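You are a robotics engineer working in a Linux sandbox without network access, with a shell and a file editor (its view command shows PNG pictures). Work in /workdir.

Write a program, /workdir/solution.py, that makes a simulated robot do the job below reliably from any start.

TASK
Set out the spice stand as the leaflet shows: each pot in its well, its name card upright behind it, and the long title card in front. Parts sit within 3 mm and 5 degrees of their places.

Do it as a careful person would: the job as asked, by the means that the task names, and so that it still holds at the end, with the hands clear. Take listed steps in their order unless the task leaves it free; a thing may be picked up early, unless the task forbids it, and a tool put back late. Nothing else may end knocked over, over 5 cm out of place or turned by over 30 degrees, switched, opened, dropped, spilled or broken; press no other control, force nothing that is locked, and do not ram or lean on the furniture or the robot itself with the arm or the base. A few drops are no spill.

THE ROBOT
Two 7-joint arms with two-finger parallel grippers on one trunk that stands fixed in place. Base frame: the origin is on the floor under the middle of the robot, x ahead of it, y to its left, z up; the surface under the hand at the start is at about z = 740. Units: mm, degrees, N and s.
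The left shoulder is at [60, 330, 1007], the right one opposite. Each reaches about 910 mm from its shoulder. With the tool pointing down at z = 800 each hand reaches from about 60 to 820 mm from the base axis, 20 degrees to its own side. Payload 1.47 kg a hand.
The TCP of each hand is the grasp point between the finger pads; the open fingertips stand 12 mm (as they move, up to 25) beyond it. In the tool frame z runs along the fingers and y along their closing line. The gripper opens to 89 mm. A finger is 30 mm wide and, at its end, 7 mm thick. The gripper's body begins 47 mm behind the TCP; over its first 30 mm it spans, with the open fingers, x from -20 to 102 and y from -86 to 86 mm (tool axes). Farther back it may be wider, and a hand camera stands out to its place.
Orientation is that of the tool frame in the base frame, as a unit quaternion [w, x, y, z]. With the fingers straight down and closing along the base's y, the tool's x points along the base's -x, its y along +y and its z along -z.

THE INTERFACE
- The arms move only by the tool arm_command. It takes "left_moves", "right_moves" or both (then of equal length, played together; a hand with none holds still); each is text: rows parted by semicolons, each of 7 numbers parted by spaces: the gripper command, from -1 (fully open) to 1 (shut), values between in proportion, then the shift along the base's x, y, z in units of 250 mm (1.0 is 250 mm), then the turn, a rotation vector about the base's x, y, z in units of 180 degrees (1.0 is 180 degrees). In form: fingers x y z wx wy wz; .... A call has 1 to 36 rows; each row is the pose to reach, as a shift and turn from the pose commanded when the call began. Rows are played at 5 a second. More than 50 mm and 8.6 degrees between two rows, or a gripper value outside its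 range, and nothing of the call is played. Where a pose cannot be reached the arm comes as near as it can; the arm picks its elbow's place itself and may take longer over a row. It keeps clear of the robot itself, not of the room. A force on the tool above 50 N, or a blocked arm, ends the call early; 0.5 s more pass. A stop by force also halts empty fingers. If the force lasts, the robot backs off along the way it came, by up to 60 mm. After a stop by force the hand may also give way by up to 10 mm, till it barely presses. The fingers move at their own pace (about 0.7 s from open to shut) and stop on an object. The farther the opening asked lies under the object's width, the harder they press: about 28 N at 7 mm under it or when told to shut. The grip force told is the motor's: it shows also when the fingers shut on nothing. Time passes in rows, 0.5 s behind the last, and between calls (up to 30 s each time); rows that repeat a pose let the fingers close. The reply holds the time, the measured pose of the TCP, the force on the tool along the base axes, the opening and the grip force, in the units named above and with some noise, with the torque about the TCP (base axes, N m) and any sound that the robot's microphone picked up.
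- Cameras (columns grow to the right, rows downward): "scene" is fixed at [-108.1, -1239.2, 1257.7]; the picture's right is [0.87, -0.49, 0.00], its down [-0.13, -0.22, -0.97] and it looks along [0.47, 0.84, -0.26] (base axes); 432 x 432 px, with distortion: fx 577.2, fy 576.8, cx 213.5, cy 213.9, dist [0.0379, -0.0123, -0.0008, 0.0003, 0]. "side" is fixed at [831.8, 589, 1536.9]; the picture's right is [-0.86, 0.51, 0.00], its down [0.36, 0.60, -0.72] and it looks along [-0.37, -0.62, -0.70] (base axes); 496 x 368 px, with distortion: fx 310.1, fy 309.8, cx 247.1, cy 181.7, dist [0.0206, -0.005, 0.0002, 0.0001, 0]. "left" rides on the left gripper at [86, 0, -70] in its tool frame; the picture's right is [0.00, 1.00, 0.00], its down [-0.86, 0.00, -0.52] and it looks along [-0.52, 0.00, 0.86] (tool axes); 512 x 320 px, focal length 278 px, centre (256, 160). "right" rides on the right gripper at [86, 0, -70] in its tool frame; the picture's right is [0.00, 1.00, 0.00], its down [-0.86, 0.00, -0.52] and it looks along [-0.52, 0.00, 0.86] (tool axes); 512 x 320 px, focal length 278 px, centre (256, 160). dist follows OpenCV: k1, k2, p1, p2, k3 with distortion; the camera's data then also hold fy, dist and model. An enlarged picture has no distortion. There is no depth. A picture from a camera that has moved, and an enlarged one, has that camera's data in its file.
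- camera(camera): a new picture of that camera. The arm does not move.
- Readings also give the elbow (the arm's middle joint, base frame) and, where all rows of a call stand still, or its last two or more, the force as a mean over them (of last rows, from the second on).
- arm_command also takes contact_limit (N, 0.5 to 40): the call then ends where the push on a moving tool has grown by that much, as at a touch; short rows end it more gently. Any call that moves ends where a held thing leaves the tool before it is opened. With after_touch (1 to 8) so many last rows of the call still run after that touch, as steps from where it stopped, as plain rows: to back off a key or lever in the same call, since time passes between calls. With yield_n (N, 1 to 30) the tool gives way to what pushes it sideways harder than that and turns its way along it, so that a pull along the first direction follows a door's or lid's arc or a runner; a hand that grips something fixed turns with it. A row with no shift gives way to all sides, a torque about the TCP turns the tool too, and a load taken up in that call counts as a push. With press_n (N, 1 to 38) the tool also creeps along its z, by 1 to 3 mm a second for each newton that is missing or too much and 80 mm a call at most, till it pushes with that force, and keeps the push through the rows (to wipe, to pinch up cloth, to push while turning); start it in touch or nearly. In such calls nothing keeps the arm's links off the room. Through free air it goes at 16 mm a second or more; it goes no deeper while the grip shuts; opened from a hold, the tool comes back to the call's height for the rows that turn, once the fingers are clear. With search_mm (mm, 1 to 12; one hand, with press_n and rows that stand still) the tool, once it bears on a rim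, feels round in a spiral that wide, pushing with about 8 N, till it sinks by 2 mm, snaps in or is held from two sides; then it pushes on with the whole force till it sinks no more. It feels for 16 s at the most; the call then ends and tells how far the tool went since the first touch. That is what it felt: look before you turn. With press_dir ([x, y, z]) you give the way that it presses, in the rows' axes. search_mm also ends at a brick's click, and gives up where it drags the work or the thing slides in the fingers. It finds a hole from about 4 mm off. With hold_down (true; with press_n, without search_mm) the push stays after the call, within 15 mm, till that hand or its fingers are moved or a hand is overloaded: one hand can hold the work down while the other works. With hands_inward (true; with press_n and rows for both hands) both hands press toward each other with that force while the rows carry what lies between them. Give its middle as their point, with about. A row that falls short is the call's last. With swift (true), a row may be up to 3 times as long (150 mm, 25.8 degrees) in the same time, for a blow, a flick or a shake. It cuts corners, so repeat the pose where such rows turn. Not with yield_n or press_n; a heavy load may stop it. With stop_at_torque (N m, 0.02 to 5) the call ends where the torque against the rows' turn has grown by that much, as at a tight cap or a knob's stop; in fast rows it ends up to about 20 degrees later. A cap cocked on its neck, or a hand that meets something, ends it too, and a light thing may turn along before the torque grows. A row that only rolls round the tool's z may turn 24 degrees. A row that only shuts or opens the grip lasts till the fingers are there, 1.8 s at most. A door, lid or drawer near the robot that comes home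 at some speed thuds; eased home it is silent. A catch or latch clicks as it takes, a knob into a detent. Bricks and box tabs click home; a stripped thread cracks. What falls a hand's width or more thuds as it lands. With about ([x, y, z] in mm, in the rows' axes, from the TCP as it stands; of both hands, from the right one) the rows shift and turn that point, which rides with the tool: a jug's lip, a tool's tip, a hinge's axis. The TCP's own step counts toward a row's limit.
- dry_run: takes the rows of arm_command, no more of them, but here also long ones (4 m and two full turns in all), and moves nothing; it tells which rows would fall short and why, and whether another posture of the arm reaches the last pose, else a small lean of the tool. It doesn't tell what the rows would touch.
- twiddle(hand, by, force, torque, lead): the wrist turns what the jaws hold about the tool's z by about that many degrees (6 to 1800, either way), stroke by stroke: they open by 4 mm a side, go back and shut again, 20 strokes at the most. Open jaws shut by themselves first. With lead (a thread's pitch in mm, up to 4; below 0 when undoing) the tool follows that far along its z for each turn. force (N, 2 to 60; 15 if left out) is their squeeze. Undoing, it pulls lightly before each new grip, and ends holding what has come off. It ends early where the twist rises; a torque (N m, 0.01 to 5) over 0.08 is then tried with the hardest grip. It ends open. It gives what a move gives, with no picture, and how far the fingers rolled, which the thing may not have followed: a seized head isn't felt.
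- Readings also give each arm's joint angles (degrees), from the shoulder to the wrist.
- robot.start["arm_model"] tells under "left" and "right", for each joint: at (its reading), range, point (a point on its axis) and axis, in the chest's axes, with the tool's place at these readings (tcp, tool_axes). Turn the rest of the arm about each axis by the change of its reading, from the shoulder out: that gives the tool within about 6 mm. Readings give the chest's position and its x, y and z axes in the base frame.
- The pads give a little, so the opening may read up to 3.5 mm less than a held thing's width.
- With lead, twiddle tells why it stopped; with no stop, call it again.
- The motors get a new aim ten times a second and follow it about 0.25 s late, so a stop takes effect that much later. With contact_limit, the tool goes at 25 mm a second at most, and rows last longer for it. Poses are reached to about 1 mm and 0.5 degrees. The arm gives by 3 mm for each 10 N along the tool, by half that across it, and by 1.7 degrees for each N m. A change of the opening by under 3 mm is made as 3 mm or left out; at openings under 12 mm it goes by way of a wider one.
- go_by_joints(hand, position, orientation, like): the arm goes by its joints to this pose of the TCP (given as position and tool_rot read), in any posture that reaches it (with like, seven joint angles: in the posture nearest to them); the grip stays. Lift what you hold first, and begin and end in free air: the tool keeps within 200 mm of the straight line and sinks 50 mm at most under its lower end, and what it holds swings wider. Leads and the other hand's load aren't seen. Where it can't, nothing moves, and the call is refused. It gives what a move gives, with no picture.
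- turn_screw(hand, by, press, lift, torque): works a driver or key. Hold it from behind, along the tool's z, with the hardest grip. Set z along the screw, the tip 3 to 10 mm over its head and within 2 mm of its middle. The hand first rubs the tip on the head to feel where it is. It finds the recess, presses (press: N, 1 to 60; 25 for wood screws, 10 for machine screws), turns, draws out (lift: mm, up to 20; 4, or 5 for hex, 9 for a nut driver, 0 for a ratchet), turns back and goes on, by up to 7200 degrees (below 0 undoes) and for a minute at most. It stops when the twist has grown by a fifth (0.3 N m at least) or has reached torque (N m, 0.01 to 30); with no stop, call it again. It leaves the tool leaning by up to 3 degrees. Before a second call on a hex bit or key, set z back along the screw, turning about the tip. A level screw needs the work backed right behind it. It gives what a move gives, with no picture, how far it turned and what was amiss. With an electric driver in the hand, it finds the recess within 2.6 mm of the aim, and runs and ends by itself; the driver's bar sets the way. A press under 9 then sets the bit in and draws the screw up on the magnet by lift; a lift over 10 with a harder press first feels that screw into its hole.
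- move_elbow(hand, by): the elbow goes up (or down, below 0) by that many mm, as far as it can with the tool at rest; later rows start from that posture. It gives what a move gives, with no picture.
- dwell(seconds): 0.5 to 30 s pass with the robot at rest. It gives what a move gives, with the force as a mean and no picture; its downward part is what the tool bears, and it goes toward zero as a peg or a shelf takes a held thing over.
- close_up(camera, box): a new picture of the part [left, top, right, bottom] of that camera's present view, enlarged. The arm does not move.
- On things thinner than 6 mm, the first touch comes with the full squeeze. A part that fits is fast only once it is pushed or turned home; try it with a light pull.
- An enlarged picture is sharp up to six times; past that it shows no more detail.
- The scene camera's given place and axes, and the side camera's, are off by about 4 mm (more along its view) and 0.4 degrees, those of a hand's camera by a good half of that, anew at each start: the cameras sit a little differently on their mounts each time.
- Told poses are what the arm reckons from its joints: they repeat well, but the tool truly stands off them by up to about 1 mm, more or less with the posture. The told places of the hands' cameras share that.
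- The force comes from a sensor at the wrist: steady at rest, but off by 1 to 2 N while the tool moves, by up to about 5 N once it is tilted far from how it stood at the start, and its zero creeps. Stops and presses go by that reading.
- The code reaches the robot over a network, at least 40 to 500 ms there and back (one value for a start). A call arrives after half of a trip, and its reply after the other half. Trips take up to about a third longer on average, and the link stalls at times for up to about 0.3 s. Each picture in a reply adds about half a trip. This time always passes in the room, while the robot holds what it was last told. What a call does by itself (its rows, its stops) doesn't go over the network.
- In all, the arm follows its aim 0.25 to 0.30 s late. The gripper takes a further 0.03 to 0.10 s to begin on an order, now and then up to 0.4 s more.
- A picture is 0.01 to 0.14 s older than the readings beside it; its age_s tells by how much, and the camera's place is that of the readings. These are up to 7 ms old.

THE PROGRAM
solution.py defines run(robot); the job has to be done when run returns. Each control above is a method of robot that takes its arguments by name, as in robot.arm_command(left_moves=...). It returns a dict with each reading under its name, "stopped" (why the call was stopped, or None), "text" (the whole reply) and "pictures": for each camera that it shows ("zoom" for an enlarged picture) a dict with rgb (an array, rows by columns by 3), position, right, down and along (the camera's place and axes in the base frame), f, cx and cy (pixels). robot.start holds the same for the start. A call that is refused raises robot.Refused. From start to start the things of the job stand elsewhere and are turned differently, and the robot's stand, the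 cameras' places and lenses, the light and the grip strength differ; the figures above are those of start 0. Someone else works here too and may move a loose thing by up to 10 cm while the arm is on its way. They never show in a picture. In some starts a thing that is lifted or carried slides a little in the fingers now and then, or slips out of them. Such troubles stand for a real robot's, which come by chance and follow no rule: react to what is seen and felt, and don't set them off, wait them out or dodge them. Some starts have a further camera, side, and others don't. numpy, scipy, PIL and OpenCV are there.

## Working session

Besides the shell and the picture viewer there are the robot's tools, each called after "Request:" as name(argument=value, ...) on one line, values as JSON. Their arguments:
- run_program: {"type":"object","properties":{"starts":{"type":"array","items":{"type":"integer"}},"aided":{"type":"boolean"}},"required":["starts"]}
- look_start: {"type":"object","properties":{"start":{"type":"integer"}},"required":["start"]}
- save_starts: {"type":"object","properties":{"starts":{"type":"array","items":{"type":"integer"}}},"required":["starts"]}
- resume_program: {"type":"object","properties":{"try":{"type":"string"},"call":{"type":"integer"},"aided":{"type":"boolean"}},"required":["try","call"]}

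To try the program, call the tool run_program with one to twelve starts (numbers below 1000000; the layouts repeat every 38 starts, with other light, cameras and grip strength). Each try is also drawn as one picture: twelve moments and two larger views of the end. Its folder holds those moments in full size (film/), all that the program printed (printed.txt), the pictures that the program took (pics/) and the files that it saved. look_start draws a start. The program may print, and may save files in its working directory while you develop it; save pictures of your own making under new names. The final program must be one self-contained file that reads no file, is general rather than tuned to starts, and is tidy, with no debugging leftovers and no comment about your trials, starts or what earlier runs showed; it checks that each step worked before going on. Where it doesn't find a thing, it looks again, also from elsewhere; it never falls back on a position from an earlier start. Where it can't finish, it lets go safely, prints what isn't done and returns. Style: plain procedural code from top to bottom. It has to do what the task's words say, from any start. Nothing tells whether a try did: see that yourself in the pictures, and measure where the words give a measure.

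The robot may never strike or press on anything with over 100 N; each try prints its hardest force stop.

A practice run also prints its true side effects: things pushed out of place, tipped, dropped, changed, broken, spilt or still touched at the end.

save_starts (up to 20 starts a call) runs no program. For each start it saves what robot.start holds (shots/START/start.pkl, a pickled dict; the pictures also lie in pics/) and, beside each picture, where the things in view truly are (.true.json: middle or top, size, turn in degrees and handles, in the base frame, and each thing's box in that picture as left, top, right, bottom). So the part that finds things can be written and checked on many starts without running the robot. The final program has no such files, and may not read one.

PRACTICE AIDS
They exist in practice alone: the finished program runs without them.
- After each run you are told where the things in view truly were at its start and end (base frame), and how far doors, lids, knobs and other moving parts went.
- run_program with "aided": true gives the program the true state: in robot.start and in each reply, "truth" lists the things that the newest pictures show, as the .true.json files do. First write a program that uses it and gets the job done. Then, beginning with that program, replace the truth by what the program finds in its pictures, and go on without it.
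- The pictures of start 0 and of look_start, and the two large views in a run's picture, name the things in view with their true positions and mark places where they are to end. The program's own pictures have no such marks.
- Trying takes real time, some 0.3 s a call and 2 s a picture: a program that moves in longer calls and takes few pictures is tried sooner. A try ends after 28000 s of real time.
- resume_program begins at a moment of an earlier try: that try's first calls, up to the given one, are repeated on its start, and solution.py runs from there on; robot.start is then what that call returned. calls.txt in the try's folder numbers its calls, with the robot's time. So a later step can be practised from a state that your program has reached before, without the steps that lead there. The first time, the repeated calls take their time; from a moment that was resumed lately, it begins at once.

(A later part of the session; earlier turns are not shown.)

Request:
run_program(starts=[16,25,26,27,28,29,30,31,32,33], aided=true)

```text
start 16: the program ran to its end; ended at 658 s after 339 calls; force stops 0; side effects: none; picture: runs/062_start16/film.png
truly, at the start (base frame, mm): spice stand middle [600.0, 78.0, 768.0], turned -88.0 degrees; paprika pot middle [629.0, 263.0, 771.0], turned -90.0 degrees; paprika name card middle [708.0, -291.0, 785.0], turned -85.0 degrees; turmeric pot middle [549.0, 346.0, 771.0], turned -90.0 degrees; turmeric name card middle [695.0, -147.0, 785.0], turned -85.0 degrees; oregano pot middle [692.0, 283.0, 771.0], turned -87.0 degrees; oregano name card middle [615.0, -155.0, 785.0], turned -85.0 degrees; salt pot middle [629.0, 345.0, 771.0], turned -90.0 degrees; salt name card middle [628.0, -298.0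, 785.0], turned -85.0 degrees; pepper pot middle [549.0, 264.0, 771.0], turned -90.0 degrees; pepper name card middle [701.0, -219.0, 785.0], turned -85.0 degrees; sumac pot middle [709.0, 345.0, 771.0], turned -90.0 degrees; sumac name card middle [621.0, -226.0, 785.0], turned -85.0 degrees; long title card middle [542.0, -234.0, 771.0], turned -85.0 degrees; blue lead middle [556.0, -610.0, 743.0]; yellow lead middle [556.0, -760.0, 743.0]
truly, at the end (base frame, mm): spice stand middle [582.0, 76.0, 768.0], turned -88.0 degrees; paprika pot middle [537.0, 148.0, 776.0], turned -98.0 degrees; paprika name card middle [576.0, 150.0, 790.0], turned -88.0 degrees; turmeric pot middle [540.0, 75.0, 776.0], turned -106.0 degrees; turmeric name card middle [578.0, 77.0, 790.0], turned -88.0 degrees; oregano pot middle [542.0, 1.0, 776.0], turned -105.0 degrees; oregano name card middle [581.0, 2.0, 790.0], turned -88.0 degrees; salt pot middle [622.0, 152.0, 802.0], turned -108.0 degrees; salt name card middle [661.0, 153.0, 816.0], turned -88.0 degrees; pepper pot middle [625.0, 77.0, 802.0], turned -109.0 degrees; pepper name card middle [664.0, 79.0, 816.0], turned -88.0 degrees; sumac pot middle [627.0, 3.0, 802.0], turned -118.0 degrees; sumac name card middle [665.0, 5.0, 816.0], turned -88.0 degrees; long title card middle [495.0, 73.0, 765.0], turned -88.0 degrees; red lead middle [556.0, -460.0, 743.0]; red plug middle [665.0, -498.0, 747.0], turned -90.0 degrees
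real 505 s [" ['salt card']"] straighten 0 ['Trouble: the pepper card was let fall.', 'Trouble: the paprika card was let fall.', 'The spice stand is set out.'] VERDICT ok worst 1.1

start 25: the program ran to its end; ended at 921 s after 379 calls; force stops 0; side effects: none; picture: runs/062_start25/film.png
truly, at the start (base frame, mm): spice stand middle [677.0, -25.0, 768.0], turned -92.0 degrees; paprika pot middle [679.0, 158.0, 771.0], turned -90.0 degrees; paprika name card middle [771.0, -360.0, 785.0], turned -83.0 degrees; turmeric pot middle [604.0, 260.0, 771.0], turned 175.0 degrees; turmeric name card middle [752.0, -217.0, 785.0], turned -83.0 degrees; oregano pot middle [759.0, 158.0, 771.0], turned -90.0 degrees; oregano name card middle [673.0, -227.0, 785.0], turned -83.0 degrees; salt pot middle [679.0, 240.0, 771.0], turned -90.0 degrees; salt name card middle [692.0, -370.0, 785.0], turned -83.0 degrees; pepper pot middle [599.0, 157.0, 771.0], turned -90.0 degrees; pepper name card middle [762.0, -288.0, 785.0], turned -83.0 degrees; sumac pot middle [759.0, 240.0, 771.0], turned -90.0 degrees; sumac name card middle [682.0, -299.0, 785.0], turned -83.0 degrees; long title card middle [603.0, -309.0, 771.0], turned -83.0 degrees; grey card board middle [682.0, -299.0, 752.0], turned -83.0 degrees; grey pot board middle [679.0, 199.0, 746.0], turned -90.0 degrees
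truly, at the end (base frame, mm): spice stand middle [638.0, -26.0, 768.0], turned -92.0 degrees; paprika pot middle [596.0, 49.0, 776.0], turned -96.0 degrees; paprika name card middle [636.0, 47.0, 790.0], turned -92.0 degrees; turmeric pot middle [594.0, -25.0, 776.0], turned 145.0 degrees; turmeric name card middle [634.0, -26.0, 790.0], turned -92.0 degrees; oregano pot middle [591.0, -98.0, 776.0], turned -94.0 degrees; oregano name card middle [631.0, -99.0, 790.0], turned -93.0 degrees; salt pot middle [681.0, 46.0, 802.0], turned -109.0 degrees; salt name card middle [721.0, 44.0, 816.0], turned -92.0 degrees; pepper pot middle [678.0, -27.0, 802.0], turned -101.0 degrees; pepper name card middle [718.0, -28.0, 816.0], turned -92.0 degrees; sumac pot middle [676.0, -101.0, 802.0], turned -133.0 degrees; sumac name card middle [715.0, -102.0, 816.0], turned -92.0 degrees; long title card middle [550.0, -23.0, 765.0], turned -92.0 degrees; red lead middle [606.0, -560.0, 743.0]; red plug middle [715.0, -523.0, 747.0], turned -90.0 degrees
real 631 s [' []'] straighten 0 ['Trouble: the salt card slipped out of the fingers.', 'Trouble: the oregano card was let fall.', 'Trouble: the title card was let fall.', 'Trouble: the stand did not slide back.', 'The spice stand is set out.'] VERDICT ok worst 2.0

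start 26: the program ran to its end; ended at 1392 s after 543 calls; force stops 0; side effects: none; picture: runs/062_start26/film.png
truly, at the start (base frame, mm): spice stand middle [629.0, 68.0, 768.0], turned -90.0 degrees; paprika pot middle [636.0, 245.0, 771.0], turned 110.0 degrees; paprika name card middle [715.0, -255.0, 785.0], turned -81.0 degrees; turmeric pot middle [572.0, 349.0, 771.0], turned -90.0 degrees; turmeric name card middle [692.0, -112.0, 785.0], turned -81.0 degrees; oregano pot middle [743.0, 254.0, 771.0], turned 7.0 degrees; oregano name card middle [613.0, -125.0, 785.0], turned -81.0 degrees; salt pot middle [652.0, 349.0, 771.0], turned -90.0 degrees; salt name card middle [636.0, -267.0, 785.0], turned -81.0 degrees; pepper pot middle [572.0, 267.0, 771.0], turned -90.0 degrees; pepper name card middle [704.0, -184.0, 785.0], turned -81.0 degrees; sumac pot middle [732.0, 349.0, 771.0], turned -90.0 degrees; sumac name card middle [625.0, -196.0, 785.0], turned -81.0 degrees; long title card middle [546.0, -209.0, 771.0], turned -81.0 degrees; blue lead middle [556.0, -610.0, 743.0]; yellow lead middle [556.0, -760.0, 743.0]
truly, at the end (base frame, mm): spice stand middle [595.0, 65.0, 768.0], turned -90.0 degrees; paprika pot middle [551.0, 138.0, 776.0], turned 100.0 degrees; paprika name card middle [591.0, 139.0, 790.0], turned -90.0 degrees; turmeric pot middle [552.0, 65.0, 776.0], turned -116.0 degrees; turmeric name card middle [741.0, -96.0, 751.0], turned -75.0 degrees; oregano pot middle [552.0, -8.0, 776.0], turned -33.0 degrees; oregano name card middle [616.0, -126.0, 785.0], turned -80.0 degrees; salt pot middle [637.0, 140.0, 802.0], turned -110.0 degrees; salt name card middle [675.0, 139.0, 816.0],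 turned -90.0 degrees; pepper pot middle [636.0, 66.0, 802.0], turned -80.0 degrees; pepper name card middle [676.0, 66.0, 816.0], turned -90.0 degrees; sumac pot middle [636.0, -9.0, 802.0], turned -120.0 degrees; sumac name card middle [676.0, -9.0, 816.0], turned -90.0 degrees; long title card middle [550.0, -210.0, 771.0], turned -80.0 degrees; red lead middle [556.0, -460.0, 743.0]; red plug middle [665.0, -498.0, 747.0], turned -90.0 degrees
real 1091 s [] straighten 0 ['Trouble: the salt card was let fall.', 'Trouble: the salt card could not be seated as it lay in the fingers.', 'Trouble: the sumac card could not be taken.', 'Trouble: the turmeric card was let fall.', 'Trouble: there is no room to slide the turmeric card.', 'Trouble: there is no room to slide the turmeric card.', 'Trouble: there is no room to slide the turmeric card.', 'Trouble: there is no room to slide the turmeric card.', 'Not finished: the trouble does not go away.', 'Not in place: turmeric card, oregano card, title card'] VERDICT ['turmeric card [161. 150. -39.] tilt 106', 'oregano card [117.  25.  -5.] tilt 0', 'title card [275.  42.   6.] tilt 0'] worst 278.3

start 27: the program ran to its end; ended at 629 s after 325 calls; force stops 0; side effects: none; picture: runs/062_start27/film.png
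truly, at the start (base frame, mm): spice stand middle [631.0, 12.0, 768.0], turned -97.0 degrees; paprika pot middle [607.0, 207.0, 771.0], turned -91.0 degrees; paprika name card middle [705.0, -334.0, 785.0], turned -86.0 degrees; turmeric pot middle [536.0, 285.0, 771.0], turned 83.0 degrees; turmeric name card middle [694.0, -190.0, 785.0], turned -86.0 degrees; oregano pot middle [688.0, 218.0, 771.0], turned -179.0 degrees; oregano name card middle [615.0, -196.0, 785.0], turned -86.0 degrees; salt pot middle [609.0, 289.0, 771.0], turned -91.0 degrees; salt name card middle [625.0, -340.0, 785.0], turned -86.0 degrees; pepper pot middle [527.0, 209.0, 771.0], turned -91.0 degrees; pepper name card middle [700.0, -262.0, 785.0], turned -86.0 degrees; sumac pot middle [689.0, 287.0, 771.0], turned -91.0 degrees; sumac name card middle [620.0, -268.0, 785.0], turned -86.0 degrees; long title card middle [540.0, -273.0, 771.0], turned -86.0 degrees; blue lead middle [556.0, -660.0, 743.0]; yellow lead middle [556.0, -810.0, 743.0]
truly, at the end (base frame, mm): spice stand middle [631.0, 12.0, 768.0], turned -97.0 degrees; paprika pot middle [598.0, 91.0, 776.0], turned -109.0 degrees; paprika name card middle [636.0, 86.0, 790.0], turned -98.0 degrees; turmeric pot middle [588.0, 17.0, 776.0], turned 66.0 degrees; turmeric name card middle [626.0, 13.0, 790.0], turned -98.0 degrees; oregano pot middle [578.0, -56.0, 776.0], turned 153.0 degrees; oregano name card middle [617.0, -61.0, 790.0], turned -98.0 degrees; salt pot middle [682.0, 80.0, 802.0], turned -160.0 degrees; salt name card middle [720.0, 76.0, 816.0], turned -98.0 degrees; pepper pot middle [672.0, 6.0, 802.0], turned -98.0 degrees; pepper name card middle [711.0, 2.0, 816.0], turned -98.0 degrees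; sumac pot middle [662.0, -66.0, 802.0], turned -149.0 degrees; sumac name card middle [702.0, -72.0, 816.0], turned -98.0 degrees; long title card middle [544.0, 23.0, 765.0], turned -98.0 degrees; red lead middle [556.0, -510.0, 743.0]; red plug middle [665.0, -473.0, 747.0], turned -90.0 degrees
real 464 s [' []'] straighten 0 ['Trouble: the sumac card was let fall.', 'Trouble: the oregano card was let fall.', 'The spice stand is set out.'] VERDICT ok worst 1.8

start 28: the program ran to its end; ended at 1094 s after 445 calls; force stops 0; side effects: none; picture: runs/062_start28/film.png
truly, at the start (base frame, mm): spice stand middle [666.0, 56.0, 768.0], turned -86.0 degrees; paprika pot middle [689.0, 249.0, 771.0], turned -35.0 degrees; paprika name card middle [733.0, -274.0, 785.0], turned -93.0 degrees; turmeric pot middle [587.0, 333.0, 771.0], turned -81.0 degrees; turmeric name card middle [740.0, -130.0, 785.0], turned -93.0 degrees; oregano pot middle [758.0, 278.0, 771.0], turned -81.0 degrees; oregano name card middle [660.0, -127.0, 785.0], turned -93.0 degrees; salt pot middle [666.0, 346.0, 771.0], turned -81.0 degrees; salt name card middle [653.0, -271.0, 785.0], turned -93.0 degrees; pepper pot middle [600.0, 252.0, 771.0], turned -81.0 degrees; pepper name card middle [737.0, -202.0, 785.0], turned -93.0 degrees; sumac pot middle [745.0, 359.0, 771.0], turned -81.0 degrees; sumac name card middle [657.0, -199.0, 785.0], turned -93.0 degrees; long title card middle [577.0, -195.0, 771.0], turned -93.0 degrees; blue lead middle [606.0, -610.0, 743.0]; yellow lead middle [606.0, -760.0, 743.0]
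truly, at the end (base frame, mm): spice stand middle [632.0, 56.0, 768.0], turned -86.0 degrees; paprika pot middle [583.0, 126.0, 776.0], turned -39.0 degrees; paprika name card middle [622.0, 128.0, 790.0], turned -85.0 degrees; turmeric pot middle [588.0, 53.0, 776.0], turned -73.0 degrees; turmeric name card middle [629.0, 55.0, 790.0], turned -86.0 degrees; oregano pot middle [594.0, -21.0, 776.0], turned -108.0 degrees; oregano name card middle [634.0, -17.0, 790.0], turned -87.0 degrees; salt pot middle [667.0, 133.0, 802.0], turned -96.0 degrees; salt name card middle [707.0, 135.0, 816.0], turned -86.0 degrees; pepper pot middle [673.0, 59.0, 802.0], turned -97.0 degrees; pepper name card middle [712.0, 62.0, 816.0], turned -86.0 degrees; sumac pot middle [679.0, -14.0, 802.0], turned -120.0 degrees; sumac name card middle [718.0, -10.0, 816.0], turned -86.0 degrees; long title card middle [546.0, 50.0, 765.0], turned -86.0 degrees; red lead middle [606.0, -460.0, 743.0]; blue lead middle [606.0, -610.0, 743.0]
real 802 s [" ['salt card']"] straighten 0 ['Trouble: the sumac pot slipped out of the fingers.', 'Trouble: the salt card slipped out of the fingers.', 'Trouble: the pepper card was let fall.', 'Trouble: the turmeric pot slipped out of the fingers.', 'Trouble: the turmeric card was let fall.', 'The spice stand is set out.'] VERDICT ok worst 2.2

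start 29: the program ran to its end; ended at 839 s after 384 calls; force stops 0; side effects: none; picture: runs/062_start29/film.png
truly, at the start (base frame, mm): spice stand middle [640.0, 19.0, 768.0], turned -87.0 degrees; paprika pot middle [643.0, 200.0, 771.0], turned -90.0 degrees; paprika name card middle [708.0, -332.0, 785.0], turned -97.0 degrees; turmeric pot middle [563.0, 282.0, 771.0], turned -90.0 degrees; turmeric name card middle [725.0, -189.0, 785.0], turned -97.0 degrees; oregano pot middle [723.0, 200.0, 771.0], turned -90.0 degrees; oregano name card middle [645.0, -179.0, 785.0], turned -97.0 degrees; salt pot middle [643.0, 282.0, 771.0], turned -90.0 degrees; salt name card middle [629.0, -322.0, 785.0], turned -97.0 degrees; pepper pot middle [563.0, 200.0, 771.0], turned -90.0 degrees; pepper name card middle [717.0, -260.0, 785.0], turned -97.0 degrees; sumac pot middle [723.0, 282.0, 771.0], turned -90.0 degrees; sumac name card middle [637.0, -251.0, 785.0], turned -97.0 degrees; long title card middle [558.0, -242.0, 771.0], turned -97.0 degrees; grey card board middle [637.0, -251.0, 752.0], turned -97.0 degrees; grey pot board middle [643.0, 241.0, 746.0], turned -90.0 degrees
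truly, at the end (base frame, mm): spice stand middle [603.0, 17.0, 768.0], turned -87.0 degrees; paprika pot middle [556.0, 89.0, 776.0], turned -140.0 degrees; paprika name card middle [595.0, 91.0, 790.0], turned -87.0 degrees; turmeric pot middle [560.0, 15.0, 776.0], turned -118.0 degrees; turmeric name card middle [599.0, 17.0, 790.0], turned -87.0 degrees; oregano pot middle [563.0, -59.0, 776.0], turned -98.0 degrees; oregano name card middle [602.0, -57.0, 790.0], turned -88.0 degrees; salt pot middle [641.0, 93.0, 802.0], turned -108.0 degrees; salt name card middle [680.0, 95.0, 816.0], turned -87.0 degrees; pepper pot middle [644.0, 19.0, 802.0], turned -97.0 degrees; pepper name card middle [683.0, 20.0, 816.0], turned -87.0 degrees; sumac pot middle [648.0, -55.0, 802.0], turned -137.0 degrees; sumac name card middle [687.0, -54.0, 816.0], turned -87.0 degrees; long title card middle [516.0, 13.0, 765.0], turned -87.0 degrees; red lead middle [556.0, -510.0, 743.0]; red plug middle [665.0, -473.0, 747.0], turned -90.0 degrees
real 630 s [" ['salt card']"] straighten 0 ['Trouble: the salt card was let fall.', 'Trouble: the oregano card was let fall.', 'The spice stand is set out.'] VERDICT ok worst 1.5

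start 30: the program ran to its end; ended at 1019 s after 427 calls; force stops 0; side effects: none; picture: runs/062_start30/film.png
truly, at the start (base frame, mm): spice stand middle [666.0, -27.0, 768.0], turned -97.0 degrees; paprika pot middle [665.0, 178.0, 771.0], turned -88.0 degrees; paprika name card middle [735.0, -357.0, 785.0], turned -91.0 degrees; turmeric pot middle [582.0, 257.0, 771.0], turned -88.0 degrees; turmeric name card middle [737.0, -213.0, 785.0], turned -91.0 degrees; oregano pot middle [745.0, 182.0, 771.0], turned -88.0 degrees; oregano name card middle [657.0, -212.0, 785.0], turned -91.0 degrees; salt pot middle [648.0, 260.0, 771.0], turned 127.0 degrees; salt name card middle [655.0, -356.0, 785.0], turned -91.0 degrees; pepper pot middle [579.0, 189.0, 771.0], turned 114.0 degrees; pepper name card middle [736.0, -285.0, 785.0], turned -91.0 degrees; sumac pot middle [742.0, 264.0, 771.0], turned -88.0 degrees; sumac name card middle [656.0, -284.0, 785.0], turned -91.0 degrees; long title card middle [576.0, -283.0, 771.0], turned -91.0 degrees; grey card board middle [656.0, -284.0, 752.0], turned -91.0 degrees; red lead middle [606.0, -560.0, 743.0]
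truly, at the end (base frame, mm): spice stand middle [630.0, -25.0, 768.0], turned -97.0 degrees; paprika pot middle [596.0, 54.0, 776.0], turned -93.0 degrees; paprika name card middle [635.0, 49.0, 790.0], turned -97.0 degrees; turmeric pot middle [587.0, -20.0, 776.0], turned -114.0 degrees; turmeric name card middle [626.0, -24.0, 790.0], turned -97.0 degrees; oregano pot middle [579.0, -94.0, 776.0], turned -104.0 degrees; oregano name card middle [617.0, -98.0, 790.0], turned -97.0 degrees; salt pot middle [680.0, 43.0, 802.0], turned 121.0 degrees; salt name card middle [719.0, 38.0, 816.0], turned -97.0 degrees; pepper pot middle [671.0, -30.0, 802.0], turned 87.0 degrees; pepper name card middle [710.0, -36.0, 816.0], turned -97.0 degrees; sumac pot middle [663.0, -104.0, 802.0], turned -154.0 degrees; sumac name card middle [702.0, -108.0, 816.0], turned -97.0 degrees; long title card middle [544.0, -15.0, 765.0], turned -97.0 degrees; red lead middle [606.0, -560.0, 743.0]; red plug middle [715.0, -523.0, 747.0], turned -90.0 degrees
real 775 s [" ['salt card']"] straighten 0 ['Trouble: the sumac card was let fall.', 'Trouble: the oregano card was let fall.', 'The spice stand is set out.'] VERDICT ok worst 1.2

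start 31: the program ran to its end; ended at 815 s after 379 calls; force stops 0; side effects: none; picture: runs/062_start31/film.png
truly, at the start (base frame, mm): spice stand middle [685.0, -76.0, 768.0], turned -92.0 degrees; paprika pot middle [682.0, 118.0, 771.0], turned -89.0 degrees; paprika name card middle [737.0, -428.0, 785.0], turned -101.0 degrees; turmeric pot middle [600.0, 198.0, 771.0], turned -89.0 degrees; turmeric name card middle [765.0, -287.0, 785.0], turned -101.0 degrees; oregano pot middle [762.0, 120.0, 771.0], turned -89.0 degrees; oregano name card middle [687.0, -272.0, 785.0], turned -101.0 degrees; salt pot middle [680.0, 200.0, 771.0], turned -89.0 degrees; salt name card middle [658.0, -413.0, 785.0], turned -101.0 degrees; pepper pot middle [602.0, 116.0, 771.0], turned -89.0 degrees; pepper name card middle [751.0, -358.0, 785.0], turned -101.0 degrees; sumac pot middle [751.0, 190.0, 771.0], turned 47.0 degrees; sumac name card middle [673.0, -342.0, 785.0], turned -101.0 degrees; long title card middle [594.0, -326.0, 771.0], turned -101.0 degrees; grey pot board middle [681.0, 159.0, 746.0], turned -89.0 degrees
truly, at the end (base frame, mm): spice stand middle [647.0, -70.0, 768.0], turned -91.0 degrees; paprika pot middle [604.0, 4.0, 776.0], turned -106.0 degrees; paprika name card middle [643.0, 2.0, 790.0], turned -91.0 degrees; turmeric pot middle [602.0, -70.0, 776.0], turned -109.0 degrees; turmeric name card middle [642.0, -71.0, 790.0], turned -91.0 degrees; oregano pot middle [601.0, -143.0, 776.0], turned -102.0 degrees; oregano name card middle [641.0, -143.0, 790.0], turned -91.0 degrees; salt pot middle [689.0, 2.0, 802.0], turned -100.0 degrees; salt name card middle [728.0, 1.0, 816.0], turned -91.0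 degrees; pepper pot middle [687.0, -71.0, 802.0], turned -108.0 degrees; pepper name card middle [727.0, -72.0, 816.0], turned -91.0 degrees; sumac pot middle [686.0, -145.0, 802.0], turned -29.0 degrees; sumac name card middle [726.0, -145.0, 816.0], turned -91.0 degrees; long title card middle [559.0, -70.0, 765.0], turned -91.0 degrees; red lead middle [606.0, -610.0, 743.0]; grey card board middle [672.0, -342.0, 752.0], turned -101.0 degrees
real 605 s [" ['salt card', 'turmeric card']", ' []'] straighten 1 ['Trouble: the sumac pot slipped out of the fingers.', 'Trouble: the salt card was let fall.', 'Trouble: the paprika card was let fall.', 'The spice stand is set out.'] VERDICT ok worst 2.4

start 32: the program ran to its end; ended at 1056 s after 401 calls; force stops 0; side effects: none; picture: runs/062_start32/film.png
truly, at the start (base frame, mm): spice stand middle [646.0, 117.0, 768.0], turned -93.0 degrees; paprika pot middle [663.0, 305.0, 771.0], turned -84.0 degrees; paprika name card middle [759.0, -216.0, 785.0], turned -95.0 degrees; turmeric pot middle [575.0, 378.0, 771.0], turned -84.0 degrees; turmeric name card middle [773.0, -73.0, 785.0], turned -95.0 degrees; oregano pot middle [743.0, 313.0, 771.0], turned -84.0 degrees; oregano name card middle [693.0, -66.0, 785.0], turned -95.0 degrees; salt pot middle [655.0, 386.0, 771.0], turned -84.0 degrees; salt name card middle [680.0, -209.0, 785.0], turned -95.0 degrees; pepper pot middle [584.0, 296.0, 771.0], turned -84.0 degrees; pepper name card middle [766.0, -145.0, 785.0], turned -95.0 degrees; sumac pot middle [743.0, 399.0, 771.0], turned 39.0 degrees; sumac name card middle [686.0, -137.0, 785.0], turned -95.0 degrees; long title card middle [607.0, -130.0, 771.0], turned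 -95.0 degrees; blue lead middle [606.0, -560.0, 743.0]; red lead middle [606.0, -410.0, 743.0]
truly, at the end (base frame, mm): spice stand middle [613.0, 119.0, 768.0], turned -94.0 degrees; paprika pot middle [574.0, 194.0, 776.0], turned -95.0 degrees; paprika name card middle [613.0, 192.0, 790.0], turned -93.0 degrees; turmeric pot middle [569.0, 121.0, 776.0], turned -107.0 degrees; turmeric name card middle [609.0, 119.0, 790.0], turned -94.0 degrees; oregano pot middle [564.0, 48.0, 776.0], turned -120.0 degrees; oregano name card middle [604.0, 46.0, 790.0], turned -94.0 degrees; salt pot middle [658.0, 189.0, 802.0], turned -97.0 degrees; salt name card middle [698.0, 186.0, 816.0], turned 86.0 degrees; pepper pot middle [654.0, 115.0, 802.0], turned -97.0 degrees; pepper name card middle [693.0, 112.0, 816.0], turned -94.0 degrees; sumac pot middle [649.0, 43.0, 802.0], turned 13.0 degrees; sumac name card middle [688.0, 41.0, 816.0], turned -94.0 degrees; long title card middle [526.0, 124.0, 765.0], turned -94.0 degrees; red lead middle [606.0, -410.0, 743.0]; blue lead middle [606.0, -560.0, 743.0]
real 781 s [' []'] straighten 0 ['Trouble: the salt card was let fall.', 'Trouble: the title card was let fall.', 'The spice stand is set out.'] VERDICT ok worst 2.2

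start 33: the program ran to its end; ended at 1109 s after 463 calls; force stops 0; side effects: vd red lead was pushed out of place; picture: runs/062_start33/film.png
truly, at the start (base frame, mm): spice stand middle [669.0, 69.0, 768.0], turned -91.0 degrees; paprika pot middle [677.0, 267.0, 771.0], turned -82.0 degrees; paprika name card middle [773.0, -264.0, 785.0], turned -83.0 degrees; turmeric pot middle [585.0, 337.0, 771.0], turned -82.0 degrees; turmeric name card middle [755.0, -121.0, 785.0], turned -83.0 degrees; oregano pot middle [768.0, 267.0, 771.0], turned 34.0 degrees; oregano name card middle [676.0, -130.0, 785.0], turned -83.0 degrees; salt pot middle [664.0, 349.0, 771.0], turned -82.0 degrees; salt name card middle [693.0, -273.0, 785.0], turned -83.0 degrees; pepper pot middle [581.0, 250.0, 771.0], turned -89.0 degrees; pepper name card middle [764.0, -192.0, 785.0], turned -83.0 degrees; sumac pot middle [761.0, 375.0, 771.0], turned -103.0 degrees; sumac name card middle [685.0, -202.0, 785.0], turned -83.0 degrees; long title card middle [605.0, -211.0, 771.0], turned -83.0 degrees; blue lead middle [606.0, -610.0, 743.0]; grey pot board middle [670.0, 308.0, 746.0], turned -82.0 degrees
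truly, at the end (base frame, mm): spice stand middle [632.0, 66.0, 768.0], turned -92.0 degrees; paprika pot middle [591.0, 141.0, 776.0], turned -90.0 degrees; paprika name card middle [630.0, 139.0, 790.0], turned -92.0 degrees; turmeric pot middle [588.0, 68.0, 776.0], turned -113.0 degrees; turmeric name card middle [629.0, 66.0, 790.0], turned -92.0 degrees; oregano pot middle [586.0, -6.0, 776.0], turned 31.0 degrees; oregano name card middle [626.0, -6.0, 790.0], turned -92.0 degrees; salt pot middle [675.0, 139.0, 802.0], turned -102.0 degrees; salt name card middle [715.0, 137.0, 816.0], turned -92.0 degrees; pepper pot middle [673.0, 65.0, 802.0], turned -111.0 degrees; pepper name card middle [713.0, 63.0, 816.0], turned -92.0 degrees; sumac pot middle [671.0, -8.0, 802.0], turned -127.0 degrees; sumac name card middle [712.0, -9.0, 816.0], turned -92.0 degrees; long title card middle [545.0, 69.0, 765.0], turned -92.0 degrees; blue lead middle [606.0, -620.0, 743.0]; blue plug middle [714.0, -574.0, 747.0], turned -84.0 degrees
real 845 s [" ['sumac card', 'paprika card']", ' []'] straighten 1 ['Trouble: the pepper card was let fall.', 'Trouble: the oregano card was let fall.', 'Trouble: the oregano card slipped out of the fingers.', 'The spice stand is set out.'] VERDICT ok worst 2.4
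```

```bash
cd /workdir; grep -nE "DROP|LANDED|SLIDE|FACEGRIP|RECOVERED|EDGE|Trouble|PUTDOWN" runs/062_start33/log.txt | cut -c1-220; cat lg.sh
```

```text
4:DROPPLAN {'oregano card': (0, 0.29544950898343536), 'pepper card': (0, 0.08354084814206386)}
155: 239.3 DROP pepper card [ 766. -193.  815.]
157: 240.8 LANDED TRUE [762.0, -192.0, 785.0] 3
158:Trouble: the pepper card was let fall.
182: 278.7 FACEGRIP [ 763. -199.  819.] [ 0.06  0.17 -0.98] [-0.1   0.98  0.16] in card [ 6.  0. 69.] [-0.17 -0.   -0.98] seat 0
192: 303.9 RECOVERED pepper card right
385: 538.2 DROP oregano card [ 678. -128.  851.]
391: 539.6 LANDED TRUE [716.0, -125.0, 760.0] 101
392:Trouble: the oregano card was let fall.
431: 601.4 EDGE 246.1
432: 601.4 SLIDE oregano card op 56 [ 716. -128.  778.] turn 0 to [ 730. -343.  778.]
458: 643.1 SLIDE oregano card op 72 [ 740. -329.  758.] turn 0 to [ 574. -357.  758.]
484: 677.5 SLIDE oregano card op 72 [ 575. -360.  758.] turn 10 to [ 407. -358.  758.]
510: 710.9 SLIDE oregano card op 72 [ 407. -353.  758.] turn -45 to [ 338. -420.  758.]
536: 747.8 SLIDE oregano card op 56 [ 342. -421.  762.] turn 43 to [ 346. -701.  762.]
562: 782.7 LASTSLIDE oregano card [ 337. -699.  758.] turn -179 to [ 252. -699.  758.]
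588: 818.1 FACEGRIP [ 217. -697.  742.] [ 1.   -0.   -0.02] [-0.   -1.    0.01] in card [ 0.  0. 68.] [ 0. -0. -1.] seat 2
598:Trouble: the oregano card slipped out of the fingers.
629: 874.0 SLIDE oregano card op 56 [ 587. -474.  762.] turn -71 to [ 360. -687.  762.]
655: 919.4 LASTSLIDE oregano card [ 356. -682.  758.] turn -47 to [ 252. -682.  758.]
681: 948.0 FACEGRIP [ 217. -682.  741.] [1.   0.01 0.01] [ 0.01 -1.    0.01] in card [-0.  0. 68.] [ 0.  0. -1.] seat 2
692: 972.1 RECOVERED oregano card right
#!/bin/bash
# lg.sh run pattern-to-start-at count
awk -v p="$2" '$0 ~ p {f=1} f' /workdir/runs/$1/log.txt | grep -v -E "${4:-  mv |  park }" | cut -c1-170 | head -${3:-60}
```

View /workdir/runs/062_start33/film.png

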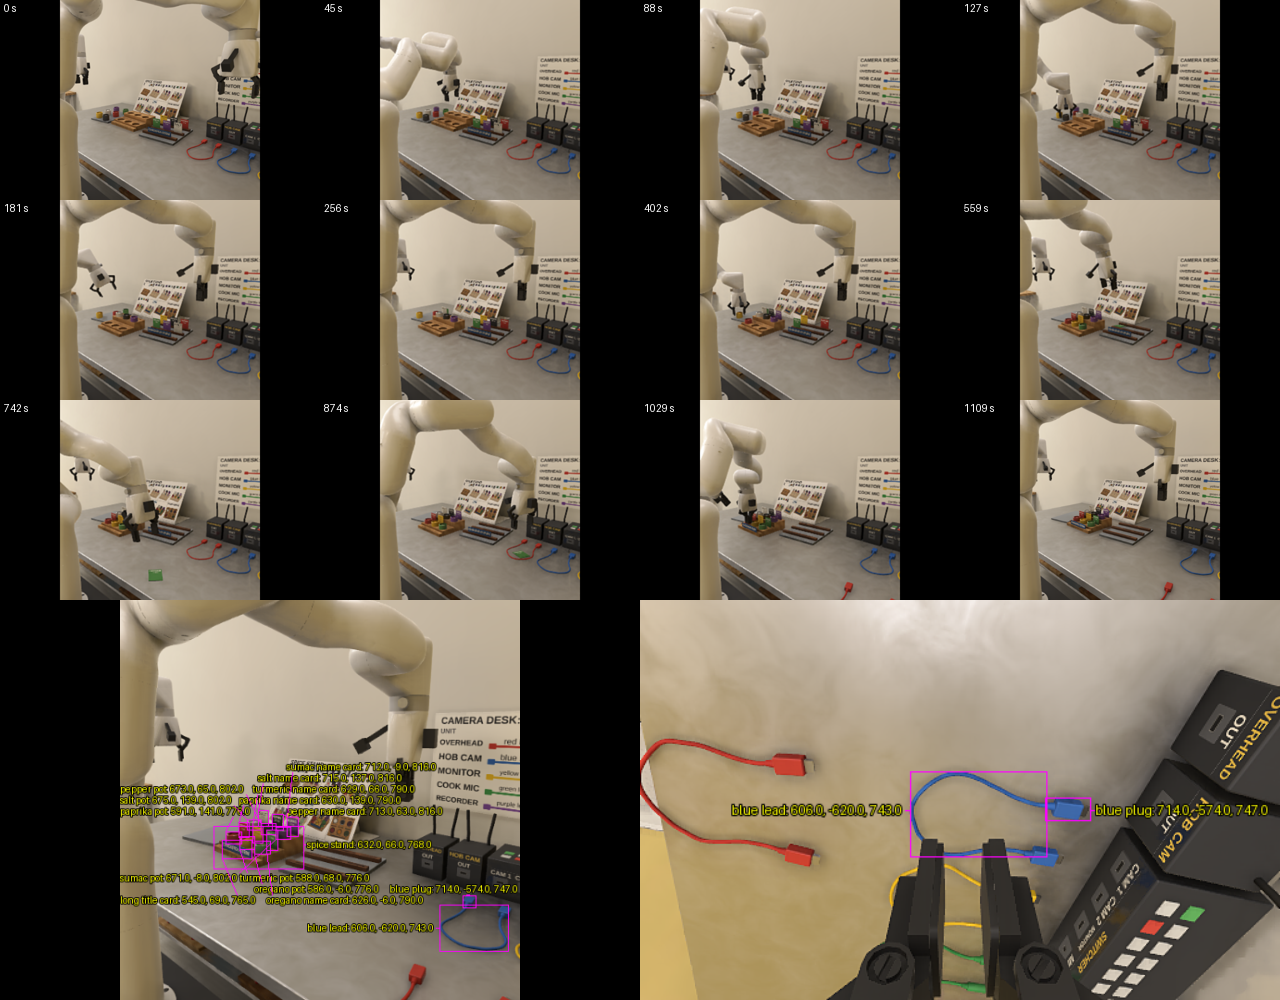

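```bash
cd /workdir && sed -n 586,602p runs/062_start33/log.txt | cut -c1-200; grep -nE "DROP|LANDED|SLIDE|FACEGRIP|RECOVERED|EDGE|Trouble|PUTDOWN" runs/062_start26/log.txt | cut -c1-220;  grep -nE -B12 -A8 "did not slide back" runs/062_start25/log.txt | cut -c1-200
```

```text
 818.1   fit v73 oregano card [ 695.1 -272.6  752.     0.     0.   -84. ] q 0.00
 818.1 TUMBLED v73 oregano card [ 252. -697.  741.] tilt 89 top 179 q 0.97 True TRUE [253.0, -697.0, 741.0] 90
 818.1 FACEGRIP [ 217. -697.  742.] [ 1.   -0.   -0.02] [-0.   -1.    0.01] in card [ 0.  0. 68.] [ 0. -0. -1.] seat 2
 818.1   park left [ 560.  480. 1020.] [ -16.    9.   -0.   98.    0.   74. -122.] 
 827.0   mv r [ 179. -697.  837.] e [-0.1  1.1  0.1] 0.1 sl 297 roll 205 w 14.9 F [ 2. -2.  1.] j [-101   34   -9]  
 829.1   mv r [ 179. -697.  781.] e [0.4 1.2 0.4] 0.2 sl 272 roll 212 w 14.9 F [ 2. -2.  1.] j [-101   44   -8]  
 830.3   mv r [ 179. -697.  742.] e [-0.   0.8  0.2] 0.2 sl 252 roll 216 w 14.9 F [ 2. -2.  1.] j [-102   52   -8]  
 833.0   mv r [ 217. -697.  742.] e [-0.2  0.3 -0.1] 0.2 sl 262 roll 216 w 14.9 F [ 2. -2.  1.] j [-99  51  -5]  
 833.0   lower short -0.3
 834.8   mv r [ 217. -697.  742.] e [0. 0. 0.] 0.0 sl 262 roll 216 w 2.5 F [ 2. -2.  2.] j [-99  51  -5]  
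 836.2   mv r [ 216. -697.  756.] e [-0.   1.1 -0.3] 0.1 sl 270 roll 214 w 2.5 F [ 2. -2.  1.] j [-98  48  -5]  
 838.9   mv r [ 217. -696.  955.] e [-0.5  0.2 -0.1] 0.2 sl 341 roll 188 w 2.5 F [ 2. -2.  1.] j [-98  11  -8]  
Trouble: the oregano card slipped out of the fingers.
 845.3 REGROUP stopped in row 30 (right hand): the held thing left the tool; the commanded pose is now the measured one lost {'oregano card': array([ 514., -522.,  942.])} right joints allow a turn ab
 847.5   park right [ 560. -480. 1019.] [ -18.    8.    2.   98.   -0.   73. -122.] 
 847.5   park left [ 560.  480. 1020.] [ -16.    8.   -0.   98.    0.   74. -122.] 
 847.5   park right [ 560. -480. 1019.] [ -18.    8.    2.   98.   -0.   73. -122.] 
4:DROPPLAN {'salt card': (0, 0.9192006018494316), 'turmeric card': (0, 0.5148600975580867)}
127: 184.8 DROP salt card [ 641. -211.  851.]
133: 186.1 LANDED TRUE [632.0, -211.0, 784.0] 17
134:Trouble: the salt card was let fall.
160: 230.9 FACEGRIP [ 630. -236.  822.] [ 0.09  0.6  -0.79] [-0.23  0.79  0.57] in card [28.  0. 66.] [-0.64 -0.   -0.77] seat 0
184: 280.5 FACEGRIP [ 630. -238.  828.] [ 0.09  0.6  -0.79] [-0.23  0.79  0.57] in card [31.  0. 71.] [-0.64 -0.   -0.77] seat 0
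208: 327.0 FACEGRIP [ 629. -241.  824.] [ 0.1   0.65 -0.75] [-0.3   0.74  0.6 ] in card [31.  0. 71.] [-0.64  0.   -0.77] seat 0
232: 376.3 FACEGRIP [ 633. -244.  794.] [-0.06  0.89 -0.46] [-0.4   0.4   0.82] in card [29. -0. 49.] [-0.87  0.   -0.5 ] seat 2
252: 414.9 FACEGRIP [ 630. -241.  816.] [ 0.12  0.66 -0.75] [-0.32  0.74  0.6 ] in card [28.  0. 66.] [-0.64  0.   -0.77] seat 0
276: 465.1 FACEGRIP [ 632. -246.  828.] [ 0.08  0.65 -0.75] [-0.3   0.74  0.61] in card [35. -0. 74.] [-0.64  0.   -0.77] seat 0
286: 485.1 RECOVERED salt card right
305:Trouble: the salt card could not be seated as it lay in the fingers.
412:Trouble: the sumac card could not be taken.
470: 799.4 EDGE 196.3
471: 799.4 SLIDE sumac card op 56 [573.  29. 793.] turn 0 to [574. -75. 793.]
492: 837.0 SLIDE sumac card op 56 [573.   6. 794.] turn 0 to [575. -74. 794.]
514: 884.6 SLIDE sumac card op 56 [573.  -0. 793.] turn 0 to [574. -72. 793.]
547: 932.2 SLIDE sumac card op 72 [573. -65. 758.] turn -4 to [326. -87. 758.]
568: 964.0 SLIDE sumac card op 56 [327. -95. 762.] turn 4 to [ 329. -407.  762.]
588: 996.4 SLIDE sumac card op 56 [ 323. -405.  762.] turn 5 to [ 296. -699.  762.]
608:1030.6 LASTSLIDE sumac card [ 293. -696.  758.] turn 175 to [ 202. -696.  758.]
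628:1069.4 FACEGRIP [ 167. -688.  741.] [ 0.99 -0.17  0.01] [-0.17 -0.99  0.01] in card [ 6. -0. 69.] [-0.17 -0.   -0.98] seat 0
640:1099.5 RECOVERED sumac card right
773:1274.2 DROP turmeric card [ 689. -102.  851.]
775:1275.6 LANDED TRUE [741.0, -96.0, 751.0] 106
776:Trouble: the turmeric card was let fall.
806:Trouble: there is no room to slide the turmeric card.
836:Trouble: there is no room to slide the turmeric card.
866:Trouble: there is no room to slide the turmeric card.
896:Trouble: there is no room to slide the turmeric card.
510- 841.5   mv r [488. -22. 955.] e [-0.1  0.3  0.4] 0.0 sl 158 roll 232 w 12.8 F [ 0. -0. -0.] j [13 12 24]  
511- 844.2   park right [ 560. -480. 1020.] [ -21.    9.    4.   98.   -0.   74. -121.] 
512- 846.8   mv l [441. -19. 874.] e [-0.   0.5  0.2] 0.4 sl 244 roll 45 w 75.6 F [-0. -0.  0.] j [-15  20  64]  
513- 846.8   fit v71 stand [575.4 -24.5 740.   -0.   -0.  -91.7] q 0.90
514- 849.2   mv l [442. -21. 815.] e [ 0.5 -0.8 -0.4] 0.1 sl 252 roll 46 w 75.6 F [-0. -0.  0.] j [-7 28 54]  
515- 852.6   mv l [442. -20. 765.] e [-0.  -0.  -0.1] 0.2 sl 253 roll 47 w 75.6 F [0. 0. 1.] j [-1 34 47]  
516- 852.6   lower short 0.1
517- 854.5   mv l [452. -21. 765.] e [ 0.  -0.3 -0. ] 0.2 sl 246 roll 46 w 75.6 F [-0. -0.  0.] j [-1 35 46]  
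518- 858.8   mv l [461. -21. 764.] e [ 66.7   0.1 -18.8] 0.5 sl 239 roll 45 w 75.2 F [ 0. -0.  1.] j [-1 36 46] stopped in row 17 (left hand): the force on the tool changed by as much as was asked; th
519- 861.0   mv l [442. -20. 765.] e [ 0.   0.5 -0.4] 0.7 sl 255 roll 47 w 75.2 F [0. 0. 0.] j [-1 34 46]  
520- 864.1   mv l [443. -20. 875.] e [-0.1  0.5 -0.3] 0.7 sl 245 roll 44 w 75.2 F [0. 0. 0.] j [-14  20  62]  
521- 864.1   fit v72 stand [577.5 -24.9 740.   -0.   -0.  -91.7] q 0.90
522:Trouble: the stand did not slide back.
523- 864.1 REGROUP None lost {}  left joints allow a turn about the tool's z of: [80.0, -290.0] 
524- 864.1   park right [ 560. -480. 1020.] [ -21.    9.    4.   98.   -0.   74. -121.] 
525- 866.8   mv l [443. -20. 955.] e [-0.1  0.5 -0.2] 0.6 sl 220 roll 42 w 75.2 F [ 0. -0.  1.] j [-28   9  77]  
526- 870.3   park left [ 561.  480. 1019.] [ -20.    9.    4.   98.   -0.   74. -121.] 
527- 870.3   park right [ 560. -480. 1020.] [ -21.    9.    4.   98.   -0.   74. -121.] 
528- 875.4   mv l [ 458.  -25. 1024.] e [-0.1  0.3  0.4] 0.3 sl 160 roll 41 w 88.8 F [ 0. -0.  0.] j [12  5 34]  
529- 875.4   fit v73 stand [577.1 -25.1 740.   -0.   -0.  -91.7] q 0.85
530- 875.4   park right [ 560. -480. 1020.] [ -21.    9.    4.   98.   -0.   74. -121.] 
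```

```bash
cd /workdir && grep -il "drag" *.py src*/*.py | head; for f in x1[0-4].py x[5-9].py; do echo "== $f"; head -c 500 $f; done; ls runs | sed 's/_.*//' | uniq -c | tail -22
```

```text
== x10.py
def run(robot):
    restore(robot); ROBOT["home"]=at(609,111,740,rz=-94)
    LOST["sumac card"]=at(636,-146,831)
    for name in STEPS[5:7]:
        persist(set_part,name)
    print("done",[ (n,TR(n).get("centre"),TR(n).get("tilt")) for n in ("sumac card",)])
== x11.py
def run(robot):
    restore(robot); ROBOT["home"]=POSE["stand"]; CARRIER.pop("sumac card",None); POSE.pop("sumac card",None)
    LOST["sumac card"]=at(619,-268,846); print(TR("sumac card"))
    regroup(); print(TR("sumac card"))
    persist(set_part,"sumac card")
    print("done",[ (n,TR(n).get("centre"),TR(n).get("tilt")) for n in ("sumac card",)])
== x12.py
def run(robot):
    restore(robot); ROBOT["home"]=at(685,74,740,rz=87); CARRIER.pop("pepper card",None)
    LOST["pepper card"]=POSE.pop("pepper card"); print(TR("pepper card"))
    regroup(); print(TR("pepper card"))
    persist(set_part,"pepper card")
    print("done",[ (n,TR(n).get("centre"),TR(n).get("tilt")) for n in ("pepper card",)])
== x13.py
def T(n="salt card"): 
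    r=ROBOT["robot"].camera(camera="right"); t=TR(n,r); print("   card",t.get("centre"),t.get("yaw"),t.get("tilt"), "F",ROBOT["readings"]["right_wrist_force"], tool("right")[:3,3].round(1)); return t
def up(by):
    try: rise("right", by)
    except Trouble as e: print(e, tool("right")[:3,3], ROBOT["readings"]["text"][-300:])
def stroke(start, goal, n, f=4, op=14):
    travel("right", raised(start, 25), op)
    print("short",lower("right", raised(start,-8), 2, 3))
    move== x14.py
def run(robot):
    restore(robot); ROBOT["home"]=POSE["stand"]; CARRIER.pop("salt card",None); POSE.pop("salt card",None)
    LOST["salt card"]=at(610,-203,851,rz=-95)
    set_part("salt card")
    print("done",TR("salt card"))
== x5.py

def run(robot):
    ROBOT.update(robot=robot, readings=robot.start)
    for hand in SHOULDER:
        AIM[hand], OPENING[hand], MOUNT[hand] = tool(hand), FULLY_OPEN, at()
    r=[robot.camera(camera=c) for c in ("left","scene")]
    T={n:TR(n,r[0]) or TR(n,r[1]) for n in POTS+["stand"]}
    POSE["stand"]=at(*T["stand"]["centre"][:2],740,rz=T["stand"]["yaw"])
    for n in POTS:
        if not T[n]: continue
        c=np.array(T[n]["centre"])
        for b in (-75,0,75):
            p=viewpoint("l== x6.py

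def run(robot):
    ROBOT.update(robot=robot, readings=robot.start)
    for hand in SHOULDER:
        AIM[hand], OPENING[hand], MOUNT[hand] = tool(hand), FULLY_OPEN, at()
    calibrate("left",(650,20)); park("left"); calibrate("right",(650,20)); x,y=POSE["stand"][:2,3]; find_cards((x,y-270)); park("right")
    r=[robot.camera(camera=c) for c in ("left","scene")]
    view,spot=next(overviews("left",(x,y+240)))
    guesses = sweep(view, spot, EDGES["pot board"], 110, np.arange(0, 180, 1.5), 3, 2)== x7.py

def run(robot):
    ROBOT.update(robot=robot, readings=robot.start)
    for hand in SHOULDER:
        AIM[hand], OPENING[hand], MOUNT[hand] = tool(hand), 30, at()
    print(robot.start["text"][:900])
    g="0.32 0 0 %.3f 0 0 0"
    print(robot.dry_run(left_moves=";".join(g%(-0.04*k) for k in (1,2,3,4)))["text"][:500])
    r=robot.arm_command(left_moves=";".join(g%(-0.04*k) for k in (1,2,3,4,4,4))); print(r["left_position"],r["left_joint angles"],r["left_elbow"],r["stopped"],r["text"][:300])
== x8.py

import random
def run(robot):
    ROBOT.update(robot=robot, readings=robot.start)
    for hand in SHOULDER:
        AIM[hand], OPENING[hand], MOUNT[hand] = tool(hand), FULLY_OPEN, at()
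    survey(); persist(draw_stand_near); park("left")
    rnd=random.Random()
    for name in CARDS:
        try:
            take(name)
        except Trouble as t:
            print(name,"take",t); continue
        _, seat = plan_seat(name, POSE["stand"], inv(POSE[name]) @ tool("right"), things(name))
        re== x9.py
def show(tag,name="salt card"):
    r=ROBOT["robot"].dwell(seconds=0.5); t=TR(name,r) or TR(name,ROBOT["robot"].camera(camera="right")) or TR(name,ROBOT["robot"].camera(camera="scene"))
    print(tag,t.get("centre"),t.get("yaw"),t.get("tilt"),t.get("foot_top_z"),"tcp",tool("right")[:3,3].round(1),"F",r["right_wrist_force"]); return t
def run(robot):
    restore(robot); name="salt card"; h="right"
    take(name)
    goal=at(490,40,742.5,rz=-90)@at(rx=20)
    travel(h, raised(goal,10)@inv(POSE[nam      1 041
      1 042
      1 043
      1 044
     12 045
      1 046
      1 047
     12 048
      1 049
     12 050
      2 051
      1 052
      1 053
     12 054
      1 055
      1 056
      1 057
      1 058
     12 059
     12 060
     12 061
     10 062
```

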